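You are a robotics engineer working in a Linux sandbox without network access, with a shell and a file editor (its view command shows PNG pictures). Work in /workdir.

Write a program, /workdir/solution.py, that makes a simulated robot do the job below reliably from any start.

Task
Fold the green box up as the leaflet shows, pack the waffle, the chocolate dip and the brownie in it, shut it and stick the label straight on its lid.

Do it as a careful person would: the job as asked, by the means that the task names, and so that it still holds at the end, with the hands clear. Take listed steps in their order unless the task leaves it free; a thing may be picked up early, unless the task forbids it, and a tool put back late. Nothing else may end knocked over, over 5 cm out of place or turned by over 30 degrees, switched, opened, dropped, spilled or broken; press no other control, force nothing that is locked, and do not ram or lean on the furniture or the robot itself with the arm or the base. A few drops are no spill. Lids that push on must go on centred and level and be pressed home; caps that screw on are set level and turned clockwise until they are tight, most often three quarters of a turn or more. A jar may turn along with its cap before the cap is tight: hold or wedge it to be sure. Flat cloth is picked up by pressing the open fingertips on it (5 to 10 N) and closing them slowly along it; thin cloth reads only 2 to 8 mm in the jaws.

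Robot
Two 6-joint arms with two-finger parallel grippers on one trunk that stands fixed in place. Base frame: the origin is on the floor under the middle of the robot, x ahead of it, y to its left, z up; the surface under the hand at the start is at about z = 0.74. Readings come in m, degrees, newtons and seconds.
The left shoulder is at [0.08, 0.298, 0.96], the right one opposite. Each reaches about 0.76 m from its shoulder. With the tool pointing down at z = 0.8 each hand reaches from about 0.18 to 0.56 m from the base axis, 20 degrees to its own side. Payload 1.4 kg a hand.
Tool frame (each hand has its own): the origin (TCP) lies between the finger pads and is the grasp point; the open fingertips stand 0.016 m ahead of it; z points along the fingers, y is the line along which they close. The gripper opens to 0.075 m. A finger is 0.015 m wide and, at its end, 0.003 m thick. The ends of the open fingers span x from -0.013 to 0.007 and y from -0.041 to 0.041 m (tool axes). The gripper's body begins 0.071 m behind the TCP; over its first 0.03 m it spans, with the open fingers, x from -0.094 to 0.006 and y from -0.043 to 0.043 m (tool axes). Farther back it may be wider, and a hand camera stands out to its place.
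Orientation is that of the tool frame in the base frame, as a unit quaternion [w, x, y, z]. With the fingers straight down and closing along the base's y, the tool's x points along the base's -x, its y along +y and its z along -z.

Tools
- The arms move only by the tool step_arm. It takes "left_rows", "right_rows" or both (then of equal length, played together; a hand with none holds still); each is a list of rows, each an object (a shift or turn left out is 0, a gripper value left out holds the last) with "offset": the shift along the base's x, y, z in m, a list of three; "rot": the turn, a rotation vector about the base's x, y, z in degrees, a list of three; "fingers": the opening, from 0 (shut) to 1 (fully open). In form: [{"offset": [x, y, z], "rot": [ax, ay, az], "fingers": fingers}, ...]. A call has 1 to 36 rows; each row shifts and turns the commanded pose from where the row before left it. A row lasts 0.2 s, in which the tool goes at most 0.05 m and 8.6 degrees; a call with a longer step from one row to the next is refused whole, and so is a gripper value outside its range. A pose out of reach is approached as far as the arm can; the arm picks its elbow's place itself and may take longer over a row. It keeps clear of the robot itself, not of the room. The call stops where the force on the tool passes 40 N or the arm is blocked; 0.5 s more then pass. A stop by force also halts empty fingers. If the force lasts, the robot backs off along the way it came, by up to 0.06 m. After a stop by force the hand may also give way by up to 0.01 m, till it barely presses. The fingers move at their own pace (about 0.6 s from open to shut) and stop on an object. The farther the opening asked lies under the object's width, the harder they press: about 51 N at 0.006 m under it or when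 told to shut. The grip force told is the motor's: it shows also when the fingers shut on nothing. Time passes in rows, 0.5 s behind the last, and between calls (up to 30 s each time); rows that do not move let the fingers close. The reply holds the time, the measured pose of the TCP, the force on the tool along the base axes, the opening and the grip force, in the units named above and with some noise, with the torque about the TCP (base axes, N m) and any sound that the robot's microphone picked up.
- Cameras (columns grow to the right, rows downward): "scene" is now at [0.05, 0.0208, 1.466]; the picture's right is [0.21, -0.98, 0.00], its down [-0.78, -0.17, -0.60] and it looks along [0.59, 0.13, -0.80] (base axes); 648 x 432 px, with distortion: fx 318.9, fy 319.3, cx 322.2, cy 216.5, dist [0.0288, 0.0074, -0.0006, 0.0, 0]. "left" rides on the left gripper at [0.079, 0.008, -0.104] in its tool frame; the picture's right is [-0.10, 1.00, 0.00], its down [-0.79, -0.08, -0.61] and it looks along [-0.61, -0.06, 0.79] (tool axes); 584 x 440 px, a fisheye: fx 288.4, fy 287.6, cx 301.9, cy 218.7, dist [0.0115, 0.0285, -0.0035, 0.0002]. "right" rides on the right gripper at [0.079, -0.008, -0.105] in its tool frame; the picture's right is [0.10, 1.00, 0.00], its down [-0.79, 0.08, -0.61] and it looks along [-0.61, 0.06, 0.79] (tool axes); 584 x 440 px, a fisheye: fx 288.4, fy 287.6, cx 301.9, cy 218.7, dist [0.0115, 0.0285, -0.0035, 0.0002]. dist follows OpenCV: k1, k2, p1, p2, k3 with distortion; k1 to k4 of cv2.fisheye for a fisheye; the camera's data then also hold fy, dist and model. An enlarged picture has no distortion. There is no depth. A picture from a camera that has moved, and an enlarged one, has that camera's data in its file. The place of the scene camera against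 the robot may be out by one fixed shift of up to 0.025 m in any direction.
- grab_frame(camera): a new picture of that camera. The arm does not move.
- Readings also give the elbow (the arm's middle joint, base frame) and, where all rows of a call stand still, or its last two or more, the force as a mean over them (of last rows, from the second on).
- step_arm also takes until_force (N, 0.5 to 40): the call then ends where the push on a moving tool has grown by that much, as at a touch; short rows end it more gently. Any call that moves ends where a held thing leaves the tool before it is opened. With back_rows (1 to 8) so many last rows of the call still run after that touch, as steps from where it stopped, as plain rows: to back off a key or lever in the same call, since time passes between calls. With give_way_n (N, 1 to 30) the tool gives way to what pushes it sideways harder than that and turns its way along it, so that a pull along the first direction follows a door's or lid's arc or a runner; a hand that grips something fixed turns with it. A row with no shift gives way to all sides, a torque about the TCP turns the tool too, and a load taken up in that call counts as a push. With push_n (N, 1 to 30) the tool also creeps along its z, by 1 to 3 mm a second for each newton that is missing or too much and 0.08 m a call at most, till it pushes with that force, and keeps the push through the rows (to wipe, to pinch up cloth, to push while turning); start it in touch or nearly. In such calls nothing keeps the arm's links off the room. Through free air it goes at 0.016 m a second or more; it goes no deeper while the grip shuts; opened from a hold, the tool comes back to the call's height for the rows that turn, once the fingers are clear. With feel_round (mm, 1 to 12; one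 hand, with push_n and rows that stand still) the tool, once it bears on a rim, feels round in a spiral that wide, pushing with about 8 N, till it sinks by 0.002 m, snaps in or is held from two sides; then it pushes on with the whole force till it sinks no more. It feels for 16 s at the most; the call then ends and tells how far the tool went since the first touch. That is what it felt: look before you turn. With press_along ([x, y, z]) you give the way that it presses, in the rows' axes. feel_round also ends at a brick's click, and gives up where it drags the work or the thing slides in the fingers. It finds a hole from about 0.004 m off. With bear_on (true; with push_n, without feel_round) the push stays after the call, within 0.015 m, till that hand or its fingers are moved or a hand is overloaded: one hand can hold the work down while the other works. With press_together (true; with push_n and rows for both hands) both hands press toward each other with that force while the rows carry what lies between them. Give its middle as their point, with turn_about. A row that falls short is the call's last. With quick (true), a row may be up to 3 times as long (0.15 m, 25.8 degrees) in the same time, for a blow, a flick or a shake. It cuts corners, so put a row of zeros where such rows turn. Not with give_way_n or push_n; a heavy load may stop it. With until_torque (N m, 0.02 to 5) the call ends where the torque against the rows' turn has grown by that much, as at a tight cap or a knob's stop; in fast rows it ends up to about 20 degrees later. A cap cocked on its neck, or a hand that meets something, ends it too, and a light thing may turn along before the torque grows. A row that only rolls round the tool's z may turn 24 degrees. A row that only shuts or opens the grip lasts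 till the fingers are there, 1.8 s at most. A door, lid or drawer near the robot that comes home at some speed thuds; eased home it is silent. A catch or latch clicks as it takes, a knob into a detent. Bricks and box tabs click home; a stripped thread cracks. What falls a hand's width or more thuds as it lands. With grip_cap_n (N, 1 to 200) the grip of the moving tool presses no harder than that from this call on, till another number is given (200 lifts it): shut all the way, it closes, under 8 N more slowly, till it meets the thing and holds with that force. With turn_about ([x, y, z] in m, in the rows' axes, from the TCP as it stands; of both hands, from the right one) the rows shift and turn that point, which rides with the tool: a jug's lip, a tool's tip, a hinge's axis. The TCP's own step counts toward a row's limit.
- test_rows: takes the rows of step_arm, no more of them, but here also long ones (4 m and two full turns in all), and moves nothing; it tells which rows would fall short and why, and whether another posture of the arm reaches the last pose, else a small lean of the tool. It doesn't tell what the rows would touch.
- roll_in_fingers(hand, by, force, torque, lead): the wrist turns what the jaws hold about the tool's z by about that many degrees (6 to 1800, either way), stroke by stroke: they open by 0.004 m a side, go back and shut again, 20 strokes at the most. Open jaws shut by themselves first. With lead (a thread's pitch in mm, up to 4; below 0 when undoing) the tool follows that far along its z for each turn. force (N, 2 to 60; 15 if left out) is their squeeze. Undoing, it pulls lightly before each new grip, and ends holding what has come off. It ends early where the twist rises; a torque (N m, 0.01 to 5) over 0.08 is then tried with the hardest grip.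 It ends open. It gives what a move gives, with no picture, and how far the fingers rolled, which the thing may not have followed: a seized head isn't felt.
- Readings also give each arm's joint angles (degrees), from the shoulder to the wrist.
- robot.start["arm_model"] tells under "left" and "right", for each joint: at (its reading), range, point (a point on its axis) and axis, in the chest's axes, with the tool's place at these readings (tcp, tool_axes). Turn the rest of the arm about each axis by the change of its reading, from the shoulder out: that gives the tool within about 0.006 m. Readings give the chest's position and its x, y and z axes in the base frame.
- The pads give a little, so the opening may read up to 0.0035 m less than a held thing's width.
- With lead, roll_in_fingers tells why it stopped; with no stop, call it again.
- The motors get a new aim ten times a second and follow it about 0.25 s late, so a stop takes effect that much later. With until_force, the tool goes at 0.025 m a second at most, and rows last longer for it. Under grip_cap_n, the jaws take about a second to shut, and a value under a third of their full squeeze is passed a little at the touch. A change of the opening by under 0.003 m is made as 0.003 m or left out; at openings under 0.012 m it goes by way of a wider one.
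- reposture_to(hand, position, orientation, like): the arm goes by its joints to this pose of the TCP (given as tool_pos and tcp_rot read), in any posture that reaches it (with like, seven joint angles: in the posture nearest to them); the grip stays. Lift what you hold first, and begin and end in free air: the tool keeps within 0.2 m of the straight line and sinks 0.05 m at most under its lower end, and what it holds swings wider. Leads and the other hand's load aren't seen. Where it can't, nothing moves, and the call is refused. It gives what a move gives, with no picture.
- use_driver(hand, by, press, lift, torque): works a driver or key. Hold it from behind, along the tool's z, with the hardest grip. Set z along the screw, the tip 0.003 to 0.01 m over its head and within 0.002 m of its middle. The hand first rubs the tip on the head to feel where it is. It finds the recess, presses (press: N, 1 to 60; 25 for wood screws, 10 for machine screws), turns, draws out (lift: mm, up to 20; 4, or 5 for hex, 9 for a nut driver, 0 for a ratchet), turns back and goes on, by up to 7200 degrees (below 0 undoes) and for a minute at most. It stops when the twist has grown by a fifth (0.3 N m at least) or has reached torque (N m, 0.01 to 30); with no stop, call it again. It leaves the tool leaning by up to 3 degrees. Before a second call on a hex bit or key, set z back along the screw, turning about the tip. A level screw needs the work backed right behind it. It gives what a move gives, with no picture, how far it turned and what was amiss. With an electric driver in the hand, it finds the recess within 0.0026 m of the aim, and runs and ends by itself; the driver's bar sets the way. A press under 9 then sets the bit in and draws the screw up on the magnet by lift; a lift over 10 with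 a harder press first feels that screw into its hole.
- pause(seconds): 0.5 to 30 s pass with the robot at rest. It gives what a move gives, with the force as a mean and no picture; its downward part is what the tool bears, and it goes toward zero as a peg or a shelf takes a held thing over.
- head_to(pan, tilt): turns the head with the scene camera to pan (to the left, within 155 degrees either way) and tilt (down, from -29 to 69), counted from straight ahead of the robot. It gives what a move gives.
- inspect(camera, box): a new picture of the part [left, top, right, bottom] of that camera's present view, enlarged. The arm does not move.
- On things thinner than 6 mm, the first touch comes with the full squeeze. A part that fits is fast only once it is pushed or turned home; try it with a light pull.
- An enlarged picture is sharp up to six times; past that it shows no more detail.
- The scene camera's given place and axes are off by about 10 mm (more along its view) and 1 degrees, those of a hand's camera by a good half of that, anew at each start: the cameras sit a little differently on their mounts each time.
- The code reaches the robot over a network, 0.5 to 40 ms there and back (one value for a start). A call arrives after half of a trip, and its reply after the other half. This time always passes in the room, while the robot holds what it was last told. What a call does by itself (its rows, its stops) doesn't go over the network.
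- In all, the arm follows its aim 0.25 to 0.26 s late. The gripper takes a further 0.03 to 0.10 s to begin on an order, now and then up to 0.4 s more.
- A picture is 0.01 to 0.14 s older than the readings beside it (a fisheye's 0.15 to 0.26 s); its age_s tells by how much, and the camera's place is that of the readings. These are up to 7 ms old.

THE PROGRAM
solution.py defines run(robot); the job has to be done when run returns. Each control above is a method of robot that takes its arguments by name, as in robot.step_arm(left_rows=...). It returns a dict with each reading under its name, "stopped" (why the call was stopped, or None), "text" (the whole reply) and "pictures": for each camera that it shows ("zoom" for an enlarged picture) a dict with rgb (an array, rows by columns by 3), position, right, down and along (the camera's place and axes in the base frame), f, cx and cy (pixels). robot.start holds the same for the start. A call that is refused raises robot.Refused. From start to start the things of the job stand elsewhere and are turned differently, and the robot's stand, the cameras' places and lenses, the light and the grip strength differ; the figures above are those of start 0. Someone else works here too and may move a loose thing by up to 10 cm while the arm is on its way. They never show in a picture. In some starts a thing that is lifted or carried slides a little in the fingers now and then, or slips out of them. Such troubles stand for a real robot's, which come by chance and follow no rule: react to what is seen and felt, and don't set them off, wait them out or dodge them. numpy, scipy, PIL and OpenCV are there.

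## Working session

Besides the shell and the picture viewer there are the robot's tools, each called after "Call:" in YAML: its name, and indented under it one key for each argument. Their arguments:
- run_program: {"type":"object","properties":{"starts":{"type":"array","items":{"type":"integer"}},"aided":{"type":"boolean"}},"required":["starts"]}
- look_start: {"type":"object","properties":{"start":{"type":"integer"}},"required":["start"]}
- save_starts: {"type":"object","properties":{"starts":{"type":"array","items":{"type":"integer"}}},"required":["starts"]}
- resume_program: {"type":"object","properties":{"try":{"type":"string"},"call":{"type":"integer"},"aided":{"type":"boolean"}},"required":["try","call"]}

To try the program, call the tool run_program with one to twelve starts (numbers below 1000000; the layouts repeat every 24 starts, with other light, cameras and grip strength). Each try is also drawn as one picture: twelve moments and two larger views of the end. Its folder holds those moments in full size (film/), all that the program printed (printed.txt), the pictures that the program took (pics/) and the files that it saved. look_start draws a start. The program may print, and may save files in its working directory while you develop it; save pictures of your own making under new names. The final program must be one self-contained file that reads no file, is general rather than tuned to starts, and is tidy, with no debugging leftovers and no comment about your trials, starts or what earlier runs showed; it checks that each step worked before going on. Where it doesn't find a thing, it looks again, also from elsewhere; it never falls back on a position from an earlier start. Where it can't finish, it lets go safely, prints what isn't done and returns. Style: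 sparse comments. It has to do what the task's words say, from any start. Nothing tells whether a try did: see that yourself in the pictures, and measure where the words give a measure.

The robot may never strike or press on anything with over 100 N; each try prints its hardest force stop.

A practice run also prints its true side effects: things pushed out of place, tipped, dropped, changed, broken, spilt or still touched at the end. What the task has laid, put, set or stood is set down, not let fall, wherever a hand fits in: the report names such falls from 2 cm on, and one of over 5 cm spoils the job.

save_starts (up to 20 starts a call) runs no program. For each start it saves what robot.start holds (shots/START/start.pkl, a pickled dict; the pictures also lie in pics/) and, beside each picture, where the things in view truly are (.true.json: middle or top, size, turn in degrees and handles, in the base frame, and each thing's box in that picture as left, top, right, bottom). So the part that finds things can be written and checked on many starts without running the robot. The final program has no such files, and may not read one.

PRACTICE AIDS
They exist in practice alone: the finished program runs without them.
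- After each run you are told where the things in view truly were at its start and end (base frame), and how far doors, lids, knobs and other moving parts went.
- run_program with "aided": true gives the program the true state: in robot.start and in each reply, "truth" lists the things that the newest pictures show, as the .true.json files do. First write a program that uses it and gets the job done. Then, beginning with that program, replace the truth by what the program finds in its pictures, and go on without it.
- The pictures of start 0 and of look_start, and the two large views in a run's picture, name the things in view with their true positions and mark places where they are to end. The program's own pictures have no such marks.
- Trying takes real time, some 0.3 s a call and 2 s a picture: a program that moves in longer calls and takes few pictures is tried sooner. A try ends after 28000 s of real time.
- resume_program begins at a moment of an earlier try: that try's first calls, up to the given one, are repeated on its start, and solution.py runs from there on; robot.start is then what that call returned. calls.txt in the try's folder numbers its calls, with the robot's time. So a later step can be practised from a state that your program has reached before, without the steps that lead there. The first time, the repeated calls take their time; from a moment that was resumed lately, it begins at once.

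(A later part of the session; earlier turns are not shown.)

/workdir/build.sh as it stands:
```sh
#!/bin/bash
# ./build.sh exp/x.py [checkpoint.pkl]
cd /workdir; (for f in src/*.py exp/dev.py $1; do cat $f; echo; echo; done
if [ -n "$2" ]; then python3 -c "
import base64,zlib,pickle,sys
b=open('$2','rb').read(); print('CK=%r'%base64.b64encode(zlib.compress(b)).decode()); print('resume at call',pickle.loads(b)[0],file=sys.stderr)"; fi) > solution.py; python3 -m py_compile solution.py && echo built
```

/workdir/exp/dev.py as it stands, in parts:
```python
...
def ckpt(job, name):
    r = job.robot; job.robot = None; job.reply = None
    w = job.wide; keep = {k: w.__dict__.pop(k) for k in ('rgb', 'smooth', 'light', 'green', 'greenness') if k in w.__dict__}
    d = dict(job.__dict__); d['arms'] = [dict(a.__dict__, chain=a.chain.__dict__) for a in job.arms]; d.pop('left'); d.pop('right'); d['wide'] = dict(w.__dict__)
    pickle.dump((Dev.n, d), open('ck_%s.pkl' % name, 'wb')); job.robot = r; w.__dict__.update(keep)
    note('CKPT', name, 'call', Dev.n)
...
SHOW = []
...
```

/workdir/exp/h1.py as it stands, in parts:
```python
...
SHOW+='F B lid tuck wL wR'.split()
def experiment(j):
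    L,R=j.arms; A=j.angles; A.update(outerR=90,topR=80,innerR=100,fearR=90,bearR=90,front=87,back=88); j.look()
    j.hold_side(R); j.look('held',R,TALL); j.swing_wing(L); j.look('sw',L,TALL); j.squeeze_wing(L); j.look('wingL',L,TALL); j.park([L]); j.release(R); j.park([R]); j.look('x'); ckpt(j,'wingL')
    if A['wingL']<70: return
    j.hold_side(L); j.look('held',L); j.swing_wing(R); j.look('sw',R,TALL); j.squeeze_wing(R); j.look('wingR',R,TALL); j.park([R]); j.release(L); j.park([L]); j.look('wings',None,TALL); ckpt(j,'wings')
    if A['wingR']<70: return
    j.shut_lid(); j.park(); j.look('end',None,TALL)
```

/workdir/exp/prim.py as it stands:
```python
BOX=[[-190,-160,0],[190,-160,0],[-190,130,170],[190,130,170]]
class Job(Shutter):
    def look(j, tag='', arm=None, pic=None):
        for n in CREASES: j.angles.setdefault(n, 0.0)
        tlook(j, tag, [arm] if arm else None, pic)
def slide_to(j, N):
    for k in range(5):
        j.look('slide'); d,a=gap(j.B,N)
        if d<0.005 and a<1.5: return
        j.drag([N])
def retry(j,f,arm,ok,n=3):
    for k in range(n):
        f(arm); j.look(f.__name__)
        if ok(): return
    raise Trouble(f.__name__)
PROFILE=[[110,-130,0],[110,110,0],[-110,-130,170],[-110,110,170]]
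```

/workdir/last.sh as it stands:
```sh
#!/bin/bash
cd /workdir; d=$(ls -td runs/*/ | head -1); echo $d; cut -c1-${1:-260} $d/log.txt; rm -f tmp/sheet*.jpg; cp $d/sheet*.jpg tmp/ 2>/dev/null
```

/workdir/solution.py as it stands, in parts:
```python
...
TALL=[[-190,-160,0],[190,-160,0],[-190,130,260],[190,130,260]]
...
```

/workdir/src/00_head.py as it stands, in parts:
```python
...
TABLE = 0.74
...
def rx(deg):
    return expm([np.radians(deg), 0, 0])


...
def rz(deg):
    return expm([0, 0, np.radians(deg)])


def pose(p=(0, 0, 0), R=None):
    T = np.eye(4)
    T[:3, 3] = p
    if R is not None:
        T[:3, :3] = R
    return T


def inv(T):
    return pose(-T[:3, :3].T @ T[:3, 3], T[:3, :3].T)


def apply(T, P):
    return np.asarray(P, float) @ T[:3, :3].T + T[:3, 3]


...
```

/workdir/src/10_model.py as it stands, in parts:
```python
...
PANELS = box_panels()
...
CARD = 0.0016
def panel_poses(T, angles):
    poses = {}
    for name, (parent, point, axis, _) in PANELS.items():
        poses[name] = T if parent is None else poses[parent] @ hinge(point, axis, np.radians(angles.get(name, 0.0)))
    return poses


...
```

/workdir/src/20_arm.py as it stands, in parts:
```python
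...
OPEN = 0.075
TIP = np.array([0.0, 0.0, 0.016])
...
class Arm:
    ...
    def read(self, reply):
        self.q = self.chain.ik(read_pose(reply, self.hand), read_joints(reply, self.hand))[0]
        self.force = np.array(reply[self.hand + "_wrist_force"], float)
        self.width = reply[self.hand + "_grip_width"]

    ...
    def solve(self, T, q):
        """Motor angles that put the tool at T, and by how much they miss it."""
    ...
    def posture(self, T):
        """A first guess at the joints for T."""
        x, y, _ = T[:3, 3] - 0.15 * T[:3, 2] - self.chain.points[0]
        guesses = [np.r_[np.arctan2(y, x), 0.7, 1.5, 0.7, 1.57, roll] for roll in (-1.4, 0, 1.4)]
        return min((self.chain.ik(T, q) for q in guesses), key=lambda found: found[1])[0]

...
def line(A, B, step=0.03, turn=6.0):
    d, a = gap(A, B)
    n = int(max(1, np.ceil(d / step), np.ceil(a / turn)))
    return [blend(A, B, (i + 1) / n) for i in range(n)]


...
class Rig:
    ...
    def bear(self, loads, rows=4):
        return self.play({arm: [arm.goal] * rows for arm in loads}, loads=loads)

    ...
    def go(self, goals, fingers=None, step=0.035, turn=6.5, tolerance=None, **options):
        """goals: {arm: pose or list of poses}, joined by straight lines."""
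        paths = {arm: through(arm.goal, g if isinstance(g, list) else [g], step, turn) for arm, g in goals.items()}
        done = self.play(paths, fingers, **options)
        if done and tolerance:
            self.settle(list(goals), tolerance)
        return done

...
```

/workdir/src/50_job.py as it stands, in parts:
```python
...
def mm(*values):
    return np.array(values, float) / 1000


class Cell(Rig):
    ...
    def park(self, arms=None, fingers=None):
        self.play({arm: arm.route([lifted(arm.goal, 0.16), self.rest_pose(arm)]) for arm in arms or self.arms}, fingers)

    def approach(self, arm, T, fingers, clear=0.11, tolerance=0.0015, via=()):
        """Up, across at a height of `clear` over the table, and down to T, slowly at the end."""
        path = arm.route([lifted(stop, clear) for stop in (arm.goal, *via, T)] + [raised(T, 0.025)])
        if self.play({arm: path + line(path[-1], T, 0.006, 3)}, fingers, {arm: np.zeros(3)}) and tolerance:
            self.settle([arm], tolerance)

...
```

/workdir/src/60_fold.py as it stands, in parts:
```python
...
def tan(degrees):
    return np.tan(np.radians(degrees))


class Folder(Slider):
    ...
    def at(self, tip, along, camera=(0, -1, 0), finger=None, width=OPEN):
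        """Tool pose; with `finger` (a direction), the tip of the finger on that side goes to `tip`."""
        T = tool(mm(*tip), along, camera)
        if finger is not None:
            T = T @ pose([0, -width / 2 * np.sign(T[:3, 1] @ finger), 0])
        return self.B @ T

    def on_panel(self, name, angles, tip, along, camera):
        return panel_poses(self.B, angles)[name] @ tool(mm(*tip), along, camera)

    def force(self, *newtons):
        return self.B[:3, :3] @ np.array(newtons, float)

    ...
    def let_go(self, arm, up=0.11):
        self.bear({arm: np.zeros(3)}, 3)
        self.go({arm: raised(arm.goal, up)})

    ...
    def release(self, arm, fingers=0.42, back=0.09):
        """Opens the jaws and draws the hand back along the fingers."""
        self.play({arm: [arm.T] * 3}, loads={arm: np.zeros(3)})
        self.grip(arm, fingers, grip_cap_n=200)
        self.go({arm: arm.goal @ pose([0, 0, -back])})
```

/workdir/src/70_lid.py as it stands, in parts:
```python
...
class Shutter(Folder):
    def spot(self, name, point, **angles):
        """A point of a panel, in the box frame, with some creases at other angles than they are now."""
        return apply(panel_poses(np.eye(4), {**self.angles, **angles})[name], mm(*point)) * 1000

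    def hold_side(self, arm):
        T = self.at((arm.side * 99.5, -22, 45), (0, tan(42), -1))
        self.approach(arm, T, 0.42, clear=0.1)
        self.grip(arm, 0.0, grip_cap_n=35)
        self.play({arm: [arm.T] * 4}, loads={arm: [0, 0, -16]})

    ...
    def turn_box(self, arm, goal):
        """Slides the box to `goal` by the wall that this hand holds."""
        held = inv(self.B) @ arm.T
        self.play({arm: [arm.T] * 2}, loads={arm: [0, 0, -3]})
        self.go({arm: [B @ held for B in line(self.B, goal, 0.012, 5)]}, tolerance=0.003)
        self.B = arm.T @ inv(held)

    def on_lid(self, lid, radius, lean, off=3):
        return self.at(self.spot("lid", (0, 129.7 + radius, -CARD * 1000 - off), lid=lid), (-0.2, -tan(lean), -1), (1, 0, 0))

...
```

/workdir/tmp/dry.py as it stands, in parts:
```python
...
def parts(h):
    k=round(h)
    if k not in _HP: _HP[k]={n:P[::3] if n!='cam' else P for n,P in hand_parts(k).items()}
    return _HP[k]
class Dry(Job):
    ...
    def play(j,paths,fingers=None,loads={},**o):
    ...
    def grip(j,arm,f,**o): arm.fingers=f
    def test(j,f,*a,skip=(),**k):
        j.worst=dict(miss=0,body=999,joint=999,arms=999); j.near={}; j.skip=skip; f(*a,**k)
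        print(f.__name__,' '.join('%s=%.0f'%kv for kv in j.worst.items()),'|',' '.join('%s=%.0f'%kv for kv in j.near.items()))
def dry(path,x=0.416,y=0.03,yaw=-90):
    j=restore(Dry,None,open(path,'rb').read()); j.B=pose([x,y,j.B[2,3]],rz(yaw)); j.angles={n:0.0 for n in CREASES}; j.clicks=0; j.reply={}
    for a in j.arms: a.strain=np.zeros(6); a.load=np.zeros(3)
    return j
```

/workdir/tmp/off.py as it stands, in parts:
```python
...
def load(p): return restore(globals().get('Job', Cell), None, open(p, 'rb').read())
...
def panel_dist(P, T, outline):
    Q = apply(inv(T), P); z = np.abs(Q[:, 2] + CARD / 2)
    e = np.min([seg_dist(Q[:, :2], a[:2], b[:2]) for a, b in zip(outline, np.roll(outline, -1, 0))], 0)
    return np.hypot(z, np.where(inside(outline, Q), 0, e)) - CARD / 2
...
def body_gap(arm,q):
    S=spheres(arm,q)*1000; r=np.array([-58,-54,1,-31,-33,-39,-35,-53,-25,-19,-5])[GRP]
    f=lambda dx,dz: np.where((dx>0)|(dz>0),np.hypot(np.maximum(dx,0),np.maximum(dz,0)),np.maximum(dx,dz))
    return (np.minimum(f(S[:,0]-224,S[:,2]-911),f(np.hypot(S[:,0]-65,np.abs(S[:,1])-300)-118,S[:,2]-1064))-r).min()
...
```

Call:
resume_program:
  try: "runs/053_start0"
  call: 340
  aided: true

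```text
start 0: the program ran to its end; ended at 581 s after 30 calls; force stops 0; side effects: waffle box front is still touched; waffle box lid is still touched; picture: runs/054_start0/film.png
truly, at the start (base frame, m): green box middle [0.432, 0.085, 0.741], turned -76.0 degrees; waffle middle [0.457, 0.403, 0.749], turned 129.0 degrees; green box inside top [0.435, 0.086, 0.743], turned -76.0 degrees; chocolate dip middle [0.32, 0.573, 0.748], turned -28.0 degrees; brownie middle [0.336, 0.398, 0.748], turned 170.0 degrees; label middle [0.402, -0.283, 0.815], turned -84.0 degrees; label feeder middle [0.439, -0.279, 0.777], turned -84.0 degrees; green box left inner wall middle [0.379, 0.29, 0.741], turned to 0.0 degrees (shut 90.0, open 0.0); green box left front ear middle [0.309, 0.185, 0.741], turned to -0.0 degrees (shut 90.0, open 0.0); green box left wall top middle [0.388, 0.255, 0.741], turned to 0.0 degrees (shut 90.0, open 0.0); green box left outer wall middle [0.397, 0.219, 0.741], turned to 0.0 degrees (shut 90.0, open 0.0); green box left back ear middle [0.491, 0.233, 0.741], turned to 0.0 degrees (shut 90.0, open 0.0); green box front wall middle [0.339, 0.062, 0.741], turned to 0.0 degrees (shut 90.0, open 0.0); green box right inner wall middle [0.485, -0.119, 0.741], turned to 0.0 degrees (shut 90.0, open 0.0); green box back wall middle [0.524, 0.109, 0.741], turned to -0.0 degrees (shut 90.0, open 0.0); green box right front ear middle [0.372, -0.062, 0.741], turned to -0.0 degrees (shut 90.0, open 0.0)
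truly, at the end (base frame, m): green box middle [0.463, 0.016, 0.741], turned 158.0 degrees; waffle middle [0.457, 0.403, 0.749], turned 129.0 degrees; green box inside top [0.461, 0.012, 0.743], turned 158.0 degrees; chocolate dip middle [0.32, 0.573, 0.748], turned -28.0 degrees; brownie middle [0.336, 0.398, 0.748], turned 170.0 degrees; label middle [0.402, -0.283, 0.815], turned -84.0 degrees; green box front wall middle [0.486, 0.072, 0.775], turned to 91.1 degrees (shut 90.0, open 0.0); green box lid middle [0.442, -0.035, 0.869], turned to 3.5 degrees (shut 90.0, open 0.0); green box back wall middle [0.44, -0.04, 0.776], turned to 91.1 degrees (shut 90.0, open 0.0); green box right lid wing middle [0.361, 0.025, 0.868], turned to 77.0 degrees (shut 90.0, open 0.0); green box left front ear middle [0.568, 0.009, 0.774], turned to 89.6 degrees (shut 90.0, open 0.0); green box right back ear middle [0.358, 0.023, 0.774], turned to 89.6 degrees (shut 90.0, open 0.0); green box left lid wing middle [0.54, -0.048, 0.868], turned to 80.8 degrees (shut 90.0, open 0.0); green box right wall top middle [0.37, 0.054, 0.81], turned to 80.4 degrees (shut 90.0, open 0.0); green box left inner wall middle [0.552, -0.02, 0.777], turned to 98.2 degrees (shut 90.0, open 0.0); green box left wall top middle [0.556, -0.022, 0.81], turned to 81.1 degrees (shut 90.0, open 0.0)
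truly, parts that move: green box left inner wall turns from 90 (shut) to 0 (open) degrees: 0 at the start, 0 to 99.9 on the way, 98.2 at the end; green box left front ear turns from 90 (shut) to 0 (open) degrees: -0 at the start, -0 to 89.6 on the way, 89.6 at the end; green box left wall top turns from 90 (shut) to 0 (open) degrees: 0 at the start, 0 to 81.4 on the way, 81.1 at the end; green box left outer wall turns from 90 (shut) to 0 (open) degrees: 0 at the start, 0 to 90.3 on the way, 89.7 at the end; green box left back ear turns from 90 (shut) to 0 (open) degrees: 0 at the start, 0 to 90 on the way, 89.6 at the end; green box front wall turns from 90 (shut) to 0 (open) degrees: 0 at the start, 0 to 91.1 on the way, 91.1 at the end; green box right inner wall turns from 90 (shut) to 0 (open) degrees: 0 at the start, 0 to 100.6 on the way, 98.9 at the end; green box back wall turns from 90 (shut) to 0 (open) degrees: -0 at the start, -0 to 91.1 on the way, 91.1 at the end
```

```bash
cd /workdir && ./last.sh 200
```

```text
runs/054_start0/
[341]  box [0.434, 0.075, 0.741] -92 tilt 0 | wL=81 
[357] turned box [0.445, 0.017, 0.741] 178 tilt 0 | lid=-1 wL=81 l tip [-101.6  -79.2  109.8] err [-3.3  3.5 -1.2] F [-0.  0. -1.] w32
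[357] CKPT turned call 357
[362] lid 12 0.37 box [0.441, -0.003, 0.764] 175 tilt 22 | lid=2 wL=81 wR=77 r tip [  4.3  23.1 129.1] err [  9.3 -10.6  -3.7] F [5. 3. 1.] w0
[364] lid 24 0.34 box [0.444, -0.011, 0.761] 171 tilt 19 | lid=4 wL=81 wR=77 r tip [ 11.4  31.  116.7] err [  9.7   0.9 -12.2] F [-3.  2.  2.] w0
[366] lid 36 0.36 box [0.45, -0.013, 0.759] 169 tilt 17 | lid=5 wL=81 wR=77 r tip [ 10.8  35.5 111.1] err [  5.   12.2 -11.6] F [-3.  4.  3.] w0
[368] lid 48 0.35 box [0.457, -0.003, 0.744] 162 tilt 2 | lid=5 wL=81 wR=77 r tip [ 9.1 57.3 85.3] err [  8.1  31.  -28.8] F [2. 8. 2.] w0
[370] lid 60 0.30 box [0.463, 0.016, 0.741] 158 tilt 0 | lid=4 wL=81 wR=77 r tip [ 9.1 62.5 74. ] err [ 10.4  37.2 -29.5] F [3. 8. 3.] w0
[370] Traceback (most recent call last):
  File "solution.py", line 1234, in run
    experiment(job)
    ~~~~~~~~~~^^^^^
  File "solution.py", line 1294, in experiment
    j.lower_lid(); j.look('down',R,PROFILE); j.let_go(R,0.1); j.look('free',R,PROFILE); ckpt(j,'bent')
    ~~~~~~~~~~~^^
  File "solution.py", line 1130, in lower_lid
    self.go({presser: behind(lid), finger: backing(-65 if blocking else -160)}, step=0.005 if blocking else 0.03,
    ~~~~~~~^^^^^^^^^^^^^^^^^^^^^^^^^^^^^^^^^^^^^^^^^^^^^^^^^^^^^^^^^^^^^^^^^^^^^^^^^^^^^^^^^^^^^^^^^^^^^^^^^^^^^^
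            loads={presser: push, finger: -0.8 * blocking * push * [1, 1, 0]})
            ^^^^^^^^^^^^^^^^^^^^^^^^^^^^^^^^^^^^^^^^^^^^^^^^^^^^^^^^^^^^^^^^^^
  File "solution.py", line 528, in go
    done = self.play(paths, fingers, **options)
  File "solution.py", line 507, in play
    steps = [arm.step_to(T, load, ease) for T, load in zip(path, ramp)]
             ~~~~~~~~~~~^^^^^^^^^^^^^^^
  File "solution.py", line 359, in step_to
    raise Trouble("a place is out of the %s arm's reach" % self.hand)
<run_path>.Trouble: a place is out of the left arm's reach

[370] CKPT end call 370
```

```bash
cd /workdir
cat > tmp/r6.py <<'E'
exec(open('/workdir/tmp/dry.py').read())
j=dry('runs/053_start0/ck_wings.pkl',0.43,0.07,-90); L,R=j.arms
A=j.angles; A.update(front=88,back=88,fearL=90,fearR=90,bearL=90,bearR=90,outerL=90,outerR=90,topL=80,topR=80,innerL=100,innerR=100,wingL=80,wingR=80)
def clear(T,h,ang,skip):
    poses=panel_poses(j.B,ang); best=(99,'')
    for n,P in parts(h).items():
        P=apply(T,P); best=min(best,((P[:,2].min()-TABLE)*1000,n+'/table'))
        for k in ('front','topL','topR','outerL','outerR','lid','wingL','wingR','tuck'):
            if k in skip: continue
            best=min(best,(panel_dist(P,poses[k],PANELS[k][3]).min()*1000,n+'/'+k))
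    return best
for name,x,y,yaw in (('plain',0.42,0.04,-90),('rot45',0.44,0.02,-135),('rot90',0.44,0.02,180)):
  j.B=pose([x,y,j.B[2,3]],rz(yaw))
  for arm in (L,R):
    for phi in (-70,-50,-30,0,30,50,70):
      for flip in (1,-1):
        u=np.sign(phi)*20
        P=lambda t: j.on_panel('tuck',{**A,'tuck':t},(u,284,-0.8),(-tan(phi),-1,0),(flip,0,0))
        q=arm.posture(P(40)); ok=[]; why=''
        for rng in (range(40,-1,-10),range(40,141,5)):
          qq=q; last=None
          for t in rng:
            qq,m=arm.solve(P(t),qq)
            if m>0.001: why+=' miss@%d'%t; break
            if body_gap(arm,qq)<15: why+=' body@%d'%t; break
            if t>=90:
              c=clear(P(t),1,{**A,'tuck':t},('tuck',))
              if c[0]<6: why+=' %s@%d'%(c[1],t); break
            last=t
          ok.append(last)
          if ok[0]!=0: break
        if ok[0]==0 and ok[1] and ok[1]>=85: print(name,arm.hand,phi,flip,ok,why)
E
python3 tmp/r6.py
```

```text
plain left -70 1 [0, 85]  f+/wingL@90
plain left -70 -1 [0, 85]  miss@90
plain left -50 1 [0, 85]  miss@90
plain left -50 -1 [0, 85]  miss@90
plain left -30 1 [0, 85]  miss@90
plain left -30 -1 [0, 85]  miss@90
plain right 30 -1 [0, 90]  miss@95
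plain right 50 1 [0, 90]  miss@95
plain right 70 1 [0, 85]  body/wingR@90
rot45 right 30 1 [0, 95]  miss@100
rot45 right 50 1 [0, 95]  miss@100
rot45 right 70 1 [0, 85]  body/wingR@90
rot90 left 30 1 [0, 90]  miss@95
rot90 left 50 1 [0, 85]  miss@90
rot90 left 70 1 [0, 85]  miss@90
rot90 right 70 1 [0, 85]  body/wingR@90
```

```bash
cd /workdir && python3 - <<'E'
s=open('src/70_lid.py').read()
s=s[:s.index('    def on_lid(self')]
s+='''    def swing_tuck(self, arm):
        def pinch(w):
            return self.on_panel("tuck", {**self.angles, "tuck": w}, (arm.side * 50, 286, -0.8), (-arm.side * tan(50), -1, 0), (arm.side, 0, 0))

        first = self.angles["tuck"]
        self.approach(arm, pinch(first) @ pose(mm(0, 0, -55)), 0.45, clear=0.2, tolerance=None)
        self.go({arm: pinch(first)}, step=0.012, tolerance=0.002)
        self.grip(arm, 0.0, grip_cap_n=35)
        self.look("pinched", arm)
        self.go({arm: [pinch(w) for w in np.linspace(first, 86, 8)[1:]]}, turn=5, loads={arm: self.force(0, 2, -2)})
        self.look("swung", arm)

    def astride(self, arm, lid, depth, ahead):
        s = arm.side
        return self.on_panel("lid", {**self.angles, "lid": lid}, (s * 20, 249.1 - depth, ahead), (-s * tan(30), -1, 0), (s, 0, 0))

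    def clasp_lid(self, arm):
        """Takes the bent tuck flap over from the other hand and squeezes it against the lid."""
        other, lid = self.other(arm), self.angles["lid"]
        self.approach(arm, self.astride(arm, lid, -12, 6), 1.0, clear=0.25, tolerance=0.002)
        self.go({arm: self.astride(arm, lid, -2, 6)}, step=0.004, loads={arm: [0, 0, -5], other: np.zeros(3)})
        self.look("over", arm, TALL)
        self.grip(other, 0.4, grip_cap_n=200)
        self.go({other: other.goal @ pose(mm(0, 0, -70))})
        self.look("handed", arm)
        self.go({arm: self.astride(arm, lid, 38, 6)}, step=0.005, loads={arm: [0, 0, -8]})
        self.look("past", arm)
        self.go({arm: self.astride(arm, lid, 42, 12)}, step=0.005, loads={arm: [0, 0, -6]})
        self.grip(arm, 0.0, grip_cap_n=35)
        self.look("squeezed", arm, TALL)

    def lower_lid(self, arm):
        presser = self.other(arm)

        def held(lid, depth=42, width=None):
            return self.astride(arm, lid, depth, (width or arm.width) * 500 - 2)

        def on_lid(lid, off=2):
            return self.at(self.spot("lid", (presser.side * 30, 185, -CARD * 1000 - off), lid=lid), (-presser.side * tan(35), 0.1, -1), (0, -1, 0))

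        self.bear({arm: [0, 0, -10]}, 2)
        for lid in (15, 30, 45, 58):
            self.go({arm: held(lid)}, turn=4, loads={arm: [0, 0, -np.interp(lid, [15, 58], [10, 6])]})
            self.look("lid %d" % lid, arm)
        self.approach(presser, on_lid(58, 12), 0.0, clear=0.18)
        self.go({presser: on_lid(58)}, step=0.004, loads={presser: [0, 0, -9], arm: np.zeros(3)})
        self.look("anvil", presser, TALL)
        self.grip(arm, 0.048 / OPEN, grip_cap_n=200)
        self.go({arm: held(60, 16, 0.04), presser: on_lid(60)}, step=0.005, loads={presser: [0, 0, -10]})
        self.look("drawn", arm, TALL)
        self.go({arm: held(70, 10, 0.04), presser: on_lid(70)}, step=0.004, loads={presser: [0, 0, -14]})
        self.look("entered", arm, TALL)
        self.go({arm: held(70, -45, 0.04)}, step=0.01)
        self.look("out", presser)
        self.go({presser: [on_lid(80), on_lid(91)]}, step=0.004, loads={presser: [0, 0, -20]})
        self.look("pressed", presser, TALL)
        self.bear({presser: [0, 0, -30]})
        self.look("pressed", presser)
        self.let_go(presser, 0.08)
'''
open('src/70_lid.py','w').write(s)
E
sed -i 's/^def experiment/TALL=[[-190,-160,0],[190,-160,0],[-190,130,260],[190,130,260]]\ndef experiment/' /dev/null
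echo 'TALL=[[-190,-160,0],[190,-160,0],[-190,130,260],[190,130,260]]' >> exp/prim.py
cat > exp/h2.py <<'E'
SHOW+='lid tuck wL wR'.split()
def experiment(j):
    L,R=j.arms; A=j.angles; j.look()
    j.hold_side(L); j.turn_box(L,pose([0.41,0.05,j.B[2,3]],rz(-90))); j.bear({L:[0,0,-16]}); j.look('moved',L)
    j.swing_tuck(R); j.release(L); j.look('rel',R); ckpt(j,'swung')
    j.clasp_lid(L); ckpt(j,'clasped')
    j.lower_lid(L); j.park(); j.look('end',None,TALL)
E
cat > tmp/r5.py <<'E'
exec(open('/workdir/tmp/dry.py').read())
Dry.send=lambda j,*a,**k: True
for x,y in ((0.41,0.05),(0.44,0.03),(0.42,0.0)):
    j=dry('runs/053_start0/ck_wings.pkl',x,y,-90); L,R=j.arms; L.width=R.width=0.034
    j.angles.update(front=88,back=88,fearL=90,fearR=90,bearL=90,bearR=90,outerL=90,outerR=90,topL=80,topR=80,innerL=100,innerR=100,wingL=80,wingR=80)
    j.test(j.hold_side,L); j.test(j.swing_tuck,R,skip=['tuck']); j.angles['tuck']=86; j.test(j.release,L)
    j.test(j.clasp_lid,L,skip=['tuck']); j.angles['tuck']=147
    j.test(j.lower_lid,L,skip=['lid','tuck','wingL','wingR'])
E
python3 tmp/r5.py | cut -c1-220; ./build.sh "exp/prim.py exp/h2.py" runs/053_start0/ck_wings.pkl
```

```text
hold_side miss=0 body=56 joint=11 arms=520 | l.f/topL=-1 l.f/innerL=0 l.f/fearL=-1 l.f/outerL=-1 l.f/front=9
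swing_tuck miss=0 body=68 joint=5 arms=91 | 
release miss=0 body=23 joint=30 arms=91 | l.f/front=9 l.f/fearL=-1 l.f/outerL=-1 l.f/topL=-1 l.f/innerL=-0
clasp_lid miss=12 body=35 joint=0 arms=59 | 
lower_lid miss=4 body=-10 joint=0 arms=12 | l.f/front=-1
hold_side miss=0 body=64 joint=11 arms=505 | l.f/innerL=0 l.f/fearL=-1 l.f/outerL=-1 l.f/topL=-1 l.f/front=9
swing_tuck miss=0 body=83 joint=4 arms=91 | 
release miss=0 body=38 joint=37 arms=91 | l.f/front=9 l.f/fearL=-1 l.f/outerL=-1 l.f/topL=-1 l.f/innerL=-0
clasp_lid miss=7 body=47 joint=0 arms=55 | 
lower_lid miss=0 body=17 joint=7 arms=13 | l.f/front=-1
hold_side miss=0 body=56 joint=11 arms=468 | l.f/innerL=0 l.f/fearL=-1 l.f/outerL=-1 l.f/topL=-1 l.f/front=9
swing_tuck miss=0 body=68 joint=2 arms=87 | 
release miss=0 body=24 joint=39 arms=87 | l.f/front=9 l.f/fearL=-1 l.f/outerL=-1 l.f/topL=-1 l.f/innerL=-0
clasp_lid miss=13 body=21 joint=0 arms=56 | 
lower_lid miss=0 body=-4 joint=3 arms=13 | l.f/front=-1
builtsed: couldn't edit /dev/null: not a regular file
resume at call 340
```

```bash
cd /workdir && cat > tmp/r6.py <<'E'
exec(open('/workdir/tmp/dry.py').read())
j=dry('runs/053_start0/ck_wings.pkl',0.43,0.07,-90); L,R=j.arms
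A=j.angles; A.update(front=88,back=90)
for x,y in ((0.41,0.05),(0.44,0.03)):
  j.B=pose([x,y,j.B[2,3]],rz(-90))
  for arm in (L,R):
    s=arm.side
    for lam in (15,30,45):
      for flip in (1,-1):
        P=lambda a,d,h: j.on_panel('lid',{**A,'lid':a},(s*20,249.1-d,h),(-s*tan(lam),-1,0),(s*flip,0,0))
        q=arm.posture(P(0,0,6)); out=[]
        for p in ((0,-30,6),(0,40,12),(30,40,15),(58,40,15),(70,10,18),(70,-25,18)):
            q,m=arm.solve(P(*p),q); mg=np.degrees(np.minimum(q-arm.chain.low,arm.chain.high-q))
            out.append('%s j%d:%.0f b%.0f'%('MISS%.0f'%(m*1000) if m>.001 else '',mg[1:].argmin()+2,mg[1:].min(),min(99,body_gap(arm,q))))
        print(x,arm.hand[0],lam,flip,' |'.join(out))
E
python3 tmp/r6.py
```

```text
0.41 l 15 1  j4:2 b99 | j4:22 b99 | j3:58 b99 | j3:29 b76 | j4:14 b21 | j3:18 b1
0.41 l 15 -1  j6:9 b99 | j6:9 b99 | j6:5 b99 | j6:9 b46 |MISS17 j4:0 b20 |MISS16 j4:0 b6
0.41 l 30 1  j4:17 b99 | j4:34 b99 | j3:48 b99 | j3:20 b54 |MISS16 j4:0 b24 |MISS16 j4:0 b-3
0.41 l 30 -1  j6:13 b99 | j6:12 b99 | j6:11 b99 | j6:15 b52 |MISS62 j4:0 b16 |MISS85 j3:0 b-21
0.41 l 45 1  j4:30 b99 | j5:44 b99 | j3:41 b99 | j4:15 b45 |MISS69 j4:0 b-4 |MISS79 j3:0 b-36
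0.41 l 45 -1  j6:15 b99 | j6:15 b99 | j6:14 b99 | j4:13 b54 |MISS50 j4:0 b-1 |MISS76 j4:0 b-9
0.41 r 15 1 MISS14 j4:0 b99 |MISS6 j4:0 b99 |MISS308 j2:0 b99 |MISS230 j2:0 b47 |MISS217 j2:0 b-1 |MISS211 j2:0 b-36
0.41 r 15 -1 MISS9 j6:0 b99 |MISS10 j6:0 b99 |MISS10 j6:0 b99 | j6:1 b81 | j6:7 b28 | j6:4 b16
0.41 r 30 1  j4:9 b99 | j4:31 b99 | j3:64 b99 | j3:40 b81 | j4:14 b28 | j4:16 b6
0.41 r 30 -1 MISS5 j6:0 b99 |MISS6 j6:0 b99 |MISS5 j6:0 b99 | j6:8 b59 |MISS4 j4:0 b9 |MISS7 j4:0 b16
0.41 r 45 1  j4:35 b99 | j5:50 b99 | j3:54 b99 | j4:25 b63 |MISS6 j4:0 b13 |MISS8 j4:0 b7
0.41 r 45 -1 MISS7 j6:0 b99 |MISS8 j6:0 b99 | j6:1 b99 | j6:11 b64 |MISS15 j4:0 b21 |MISS32 j4:0 b3
0.44 l 15 1 MISS17 j4:0 b99 |MISS353 j2:0 b99 |MISS323 j2:0 b99 |MISS255 j2:0 b99 |MISS220 j2:0 b67 |MISS224 j2:0 b33
0.44 l 15 -1  j4:6 b99 | j6:7 b99 | j6:5 b99 | j6:9 b77 |MISS2 j4:0 b28 |MISS2 j4:0 b38
0.44 l 30 1  j4:8 b99 | j4:29 b99 | j6:57 b99 | j3:29 b85 | j4:1 b29 | j4:1 b24
0.44 l 30 -1  j6:11 b99 | j6:11 b99 | j6:9 b99 | j6:14 b71 |MISS18 j4:0 b12 |MISS35 j4:0 b25
0.44 l 45 1  j4:26 b99 | j4:42 b99 | j3:50 b99 | j4:21 b69 |MISS27 j4:0 b17 |MISS39 j4:0 b14
0.44 l 45 -1  j6:12 b99 | j6:12 b99 | j6:12 b99 | j6:17 b83 |MISS18 j4:0 b35 |MISS40 j4:0 b9
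0.44 r 15 1 MISS22 j4:0 b99 |MISS12 j4:0 b99 |MISS311 j2:0 b99 |MISS239 j2:0 b82 |MISS216 j2:0 b38 |MISS215 j2:0 b6
0.44 r 15 -1 MISS13 j4:0 b99 | j6:1 b99 |MISS7 j6:0 b99 | j6:5 b84 | j6:11 b26 | j6:8 b39
0.44 r 30 1 MISS6 j4:6 b99 | j4:25 b99 | j6:61 b99 | j4:40 b83 | j4:12 b27 | j4:13 b29
0.44 r 30 -1  j6:4 b99 | j6:3 b99 | j6:3 b99 | j6:11 b75 |MISS2 j4:0 b19 |MISS8 j4:0 b20
0.44 r 45 1  j4:27 b99 | j4:44 b99 | j3:57 b99 | j4:26 b69 |MISS5 j4:0 b13 |MISS10 j4:0 b24
0.44 r 45 -1  j6:3 b99 | j6:3 b99 | j6:5 b99 | j6:14 b89 |MISS12 j4:0 b43 |MISS18 j4:0 b16
```

```bash
cd /workdir && python3 - <<'E'
s=open('src/70_lid.py').read()
s=s[:s.index('    def lower_lid(self')]
s=s.replace('np.linspace(first, 86, 8)','np.linspace(first, 83, 8)')
s+='''    def lower_lid(self, arm):
        """Swings the clasped lid down, then rolls the hand over the rear fingertip so that the flap opens inside the box."""
        s = arm.side

        def held(lid, roll, width):
            hand = rx(-roll) @ np.array([[-s * tan(30), -1, 0], [s, 0, 0]]).T
            T = self.on_panel("lid", {**self.angles, "lid": lid}, (s * 20, 207, -CARD * 1000), *hand.T)
            return T @ pose([0, width / 2 * np.sign(T[:3, 1] @ self.force(0, -1, -0.5)), 0])

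        self.bear({arm: [0, 0, -10]}, 2)
        width = arm.width
        for lid in (15, 30, 45, 58):
            self.go({arm: held(lid, 0, width)}, turn=4, loads={arm: [0, 0, -np.interp(lid, [15, 58], [10, 7])]})
            self.look("lid %d" % lid, arm)
        for lid, roll, wider, newtons in ((62, 20, 0.042, 7), (68, 39, 0.049, 8), (71, 56, 0.052, 9), (77, 77, 0.062, 11), (91, 91, 0.07, 15)):
            path = line(arm.goal, held(lid, roll, wider), 0.005, 4)
            self.play({arm: path}, np.linspace(width, wider, len(path) + 1)[1:] / OPEN, {arm: [0, 0, -newtons]})
            width = wider
            self.look("roll %d" % lid, arm, TALL)
        self.bear({arm: [0, 0, -25]})
        self.look("pressed", arm)
        self.let_go(arm, 0.08)
'''
open('src/70_lid.py','w').write(s)
E
cat > exp/h2.py <<'E'
SHOW+='lid tuck wL wR'.split()
def experiment(j):
    L,R=j.arms; A=j.angles; j.look()
    j.hold_side(R); j.turn_box(R,pose([0.425,0.03,j.B[2,3]],rz(-90))); j.bear({R:[0,0,-16]}); j.look('moved',R)
    j.swing_tuck(L); j.release(R); j.look('rel',L); ckpt(j,'swung')
    j.clasp_lid(R); j.park([L]); ckpt(j,'clasped')
    j.lower_lid(R); j.park(); j.look('end',None,TALL)
E
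cat > tmp/r5.py <<'E'
exec(open('/workdir/tmp/dry.py').read())
Dry.send=lambda j,*a,**k: True
for x,y in ((0.41,0.05),(0.425,0.03),(0.44,0.03),(0.42,0.0)):
    j=dry('runs/053_start0/ck_wings.pkl',x,y,-90); L,R=j.arms; L.width=R.width=0.034
    j.angles.update(front=88,back=88,fearL=90,fearR=90,bearL=90,bearR=90,outerL=90,outerR=90,topL=80,topR=80,innerL=100,innerR=100,wingL=80,wingR=80)
    j.hold_side(R); j.test(j.swing_tuck,L,skip=['tuck']); j.angles['tuck']=83; j.release(R)
    j.test(j.clasp_lid,R,skip=['tuck']); j.angles['tuck']=147; j.park([L])
    j.test(j.lower_lid,R,skip=['lid','tuck','wingL','wingR'])
print(apply(inv(j.B)@R.goal,TIP)*1000, (inv(j.B)@R.goal)[:3,:3].round(2))
E
python3 tmp/r5.py | cut -c1-220; ./build.sh "exp/prim.py exp/h2.py" runs/053_start0/ck_wings.pkl
```

```text
swing_tuck miss=0 body=35 joint=5 arms=85 | 
clasp_lid miss=0 body=-12 joint=3 arms=63 | r.f/lid=7
lower_lid miss=0 body=87 joint=27 arms=368 | r.f/front=13
swing_tuck miss=0 body=55 joint=5 arms=87 | 
clasp_lid miss=4 body=5 joint=0 arms=63 | r.f/lid=4
lower_lid miss=0 body=90 joint=24 arms=390 | r.f/front=13
swing_tuck miss=2 body=69 joint=1 arms=88 | 
clasp_lid miss=9 body=18 joint=0 arms=55 | r.f/lid=4
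lower_lid miss=0 body=93 joint=18 arms=392 | r.f/front=13
swing_tuck miss=0 body=64 joint=5 arms=88 | 
clasp_lid miss=0 body=10 joint=4 arms=60 | 
lower_lid miss=0 body=89 joint=27 arms=419 | r.f/front=13
[ 20.  -48.3 152.2] [[ 0.9 -0.  -0.5]
 [-0.  -1.  -0. ]
 [-0.5  0.  -0.9]]
builtresume at call 340
```

```bash
cd /workdir && sed -i 's/other.goal @ pose(mm(0, 0, -70))/other.goal @ pose(mm(0, 0, -45))/; s/(-s \* tan(30), -1, 0), (s, 0, 0))/(-s * tan(35), -1, 0), (s, 0, 0))/; s/\[\[-s \* tan(30), -1, 0\]/[[-s * tan(35), -1, 0]/' src/70_lid.py && python3 tmp/r5.py | cut -c1-220 | grep -v swing; ./build.sh "exp/prim.py exp/h2.py" runs/053_start0/ck_wings.pkl
```

```text
clasp_lid miss=0 body=7 joint=3 arms=63 | 
lower_lid miss=0 body=84 joint=34 arms=379 | r.f/front=13
clasp_lid miss=0 body=25 joint=4 arms=63 | 
lower_lid miss=0 body=85 joint=31 arms=401 | r.f/front=13
clasp_lid miss=2 body=37 joint=1 arms=63 | r.f/lid=2
lower_lid miss=0 body=88 joint=26 arms=403 | r.f/front=13
clasp_lid miss=0 body=31 joint=4 arms=62 | 
lower_lid miss=0 body=83 joint=30 arms=430 | r.f/front=13
[ 20.  -48.3 152.2] [[ 0.8 -0.  -0.6]
 [-0.  -1.  -0. ]
 [-0.6  0.  -0.8]]
builtresume at call 340
```

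Call:
resume_program:
  try: "runs/053_start0"
  call: 340
  aided: true

```text
start 0: the program ran to its end; ended at 627 s after 67 calls; force stops 0; side effects: none; picture: runs/055_start0/film.png
truly, at the start (base frame, m): green box middle [0.432, 0.085, 0.741], turned -76.0 degrees; waffle middle [0.457, 0.403, 0.749], turned 129.0 degrees; green box inside top [0.435, 0.086, 0.743], turned -76.0 degrees; chocolate dip middle [0.32, 0.573, 0.748], turned -28.0 degrees; brownie middle [0.336, 0.398, 0.748], turned 170.0 degrees; label middle [0.402, -0.283, 0.815], turned -84.0 degrees; label feeder middle [0.439, -0.279, 0.777], turned -84.0 degrees; green box left inner wall middle [0.379, 0.29, 0.741], turned to 0.0 degrees (shut 90.0, open 0.0); green box left front ear middle [0.309, 0.185, 0.741], turned to -0.0 degrees (shut 90.0, open 0.0); green box left wall top middle [0.388, 0.255, 0.741], turned to 0.0 degrees (shut 90.0, open 0.0); green box left outer wall middle [0.397, 0.219, 0.741], turned to 0.0 degrees (shut 90.0, open 0.0); green box left back ear middle [0.491, 0.233, 0.741], turned to 0.0 degrees (shut 90.0, open 0.0); green box front wall middle [0.339, 0.062, 0.741], turned to 0.0 degrees (shut 90.0, open 0.0); green box right inner wall middle [0.485, -0.119, 0.741], turned to 0.0 degrees (shut 90.0, open 0.0); green box back wall middle [0.524, 0.109, 0.741], turned to -0.0 degrees (shut 90.0, open 0.0); green box right front ear middle [0.372, -0.062, 0.741], turned to -0.0 degrees (shut 90.0, open 0.0)
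truly, at the end (base frame, m): green box middle [0.313, 0.043, 0.741], turned -89.0 degrees; waffle middle [0.457, 0.403, 0.749], turned 129.0 degrees; green box inside top [0.317, 0.043, 0.743], turned -89.0 degrees; chocolate dip middle [0.32, 0.573, 0.748], turned -28.0 degrees; brownie middle [0.336, 0.398, 0.748], turned 170.0 degrees; label middle [0.402, -0.283, 0.815], turned -84.0 degrees; label feeder middle [0.439, -0.279, 0.777], turned -84.0 degrees; green box left lid wing middle [0.336, 0.139, 0.864], turned to 81.1 degrees (shut 90.0, open 0.0); green box left wall top middle [0.312, 0.143, 0.81], turned to 81.7 degrees (shut 90.0, open 0.0); green box left outer wall middle [0.312, 0.146, 0.776], turned to 89.7 degrees (shut 90.0, open 0.0); green box left inner wall middle [0.312, 0.139, 0.777], turned to 97.7 degrees (shut 90.0, open 0.0); green box left back ear middle [0.345, 0.144, 0.774], turned to 89.6 degrees (shut 90.0, open 0.0); green box tuck flap middle [0.321, 0.043, 0.937], turned to 59.9 degrees (shut 90.0, open 0.0); green box right lid wing middle [0.339, -0.055, 0.864], turned to 76.6 degrees (shut 90.0, open 0.0)
truly, parts that move: green box left inner wall turns from 90 (shut) to 0 (open) degrees: 0 at the start, 0 to 98.1 on the way, 97.7 at the end; green box left front ear turns from 90 (shut) to 0 (open) degrees: -0 at the start, -0 to -0 on the way, -0 at the end; green box left wall top turns from 90 (shut) to 0 (open) degrees: 0 at the start, 0 to 81.7 on the way, 81.7 at the end; green box left outer wall turns from 90 (shut) to 0 (open) degrees: 0 at the start, 0 to 89.7 on the way, 89.7 at the end; green box left back ear turns from 90 (shut) to 0 (open) degrees: 0 at the start, 0 to 89.6 on the way, 89.6 at the end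; green box front wall turns from 90 (shut) to 0 (open) degrees: 0 at the start, 0 to 89.5 on the way, 89.5 at the end; green box right inner wall turns from 90 (shut) to 0 (open) degrees: 0 at the start, 0 to 99.9 on the way, 84.7 at the end; green box back wall turns from 90 (shut) to 0 (open) degrees: -0 at the start, -0 to 91.1 on the way, 91.1 at the end
```

```bash
cd /workdir && ./last.sh 200
```

```text
runs/055_start0/
[341]  box [0.434, 0.075, 0.741] -92 tilt 0 | wL=81 
[354] moved box [0.427, 0.032, 0.742] -89 tilt 0 | lid=-1 wR=77 r tip [101.1 -24.5  44.6] err [-2.6 -1.2  0.1] F [-2. -0. 18.] w9
[359] pinched box [0.427, 0.032, 0.742] -89 tilt 0 | lid=-1 tuck=1 wL=81 wR=77 l tip [-50.5  67.  223.6] err [-0.4 -0.4 -0.7] F [-0.  3. -0.] w2
[361] swung box [0.428, 0.032, 0.741] -89 tilt 0 | lid=-3 tuck=85 wL=81 wR=77 l tip [-53.9  31.2 192. ] err [-3.9  1.7 -1.8] F [-1. -1.  4.] w2
[365] rel box [0.428, 0.031, 0.745] -89 tilt 3 | lid=1 tuck=84 wL=81 wR=77 l tip [-54.9  31.2 192.3] err [-4.2  2.1 -1.6] F [-1. -1.  4.] w2
[365] CKPT swung call 365
[372] over box [0.429, 0.032, 0.745] -89 tilt 3 | lid=1 tuck=84 wL=81 wR=77 r tip [ 20.   59.1 197.5] err [0.  1.3 8. ] F [-1.  4.  8.] w75
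[375] handed box [0.447, 0.03, 0.741] -87 tilt 0 | lid=6 tuck=83 wL=81 wR=77 r tip [ 21.4  35.2 190. ] err [ 2.1 -3.2  0.5] F [-0.  2.  4.] w75
[377] past box [0.448, 0.029, 0.743] -87 tilt 2 | lid=1 tuck=75 wL=81 wR=77 r tip [ 31.3  37.8 126.9] err [ 12.2 -15.7 -22.5] F [-1. -0.  4.] w75
[381] squeezed box [0.456, 0.034, 0.742] -91 tilt 0 | lid=-2 tuck=72 wL=81 wR=77 r tip [ 29.5  42.7 132.6] err [  9.5  -4.2 -12.5] F [-1.  4.  4.] w57
[382] CKPT clasped call 382
[385] lid 15 box [0.457, 0.034, 0.742] -93 tilt 0 | lid=13 tuck=71 wL=81 wR=77 r tip [ 30.4  15.8 125.7] err [10.3  1.3 -9.7] F [-1.  3.  9.] w57
[387] lid 30 box [0.457, 0.033, 0.745] -94 tilt 2 | lid=21 tuck=79 wL=82 wR=78 r tip [ 32.6   9.8 123.3] err [13.6 11.8  2.8] F [-0.  4.  9.] w56
[389] lid 45 box [0.439, 0.037, 0.742] -93 tilt 0 | lid=22 tuck=100 wL=82 wR=77 r tip [ 32.4  30.9 126.3] err [ 9.7 26.8 23.9] F [ 3.  5. 15.] w54
[391] lid 58 box [0.41, 0.049, 0.743] -90 tilt 2 | lid=22 tuck=114 wL=82 wR=77 r tip [ 34.   36.5 132.8] err [ 2.7 29.2 47.9] F [ 4.  3. 22.] w55
[393] roll 62 box [0.388, 0.058, 0.742] -86 tilt 0 | lid=21 tuck=98 wL=82 wR=77 r tip [ 18.7   7.3 126.9] err [-1.3 30.5 36.8] F [ 1.  3. 10.] w56
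[395] roll 68 box [0.38, 0.061, 0.742] -84 tilt 0 | lid=22 tuck=87 wL=82 wR=77 r tip [ 23.7  10.3 123.4] err [ 3.7 42.9 38.5] F [ 2.  4. 13.] w56
[397] roll 71 box [0.381, 0.065, 0.742] -84 tilt 0 | lid=21 tuck=74 wL=81 wR=77 r tip [ 24.7   8.5 121.9] err [ 4.7 46.2 35.8] F [ 3. -4. 19.] w55
[399] roll 77 box [0.375, 0.065, 0.748] -83 tilt 6 | lid=19 tuck=90 wL=81 wR=76 r tip [ 24.5  11.1 113.9] err [ 4.5 57.1 28.9] F [ 2. -2. 18.] w63
[401] roll 91 box [0.375, 0.065, 0.748] -83 tilt 6 | lid=21 tuck=91 wL=81 wR=76 r tip [ 26.2   9.4 104.9] err [ 6.2 61.3 38.5] F [ 5. -3. 31.] w71
[403] pressed box [0.375, 0.065, 0.747] -83 tilt 5 | lid=22 tuck=91 wL=81 wR=77 r tip [ 27.5   9.1 103.7] err [ 7.6 61.3 37.3] F [ 4. -6. 36.] w71
[407] end box [0.313, 0.043, 0.741] -89 tilt 0 | tuck=60 wL=81 wR=77 
[407] CKPT end call 407
```

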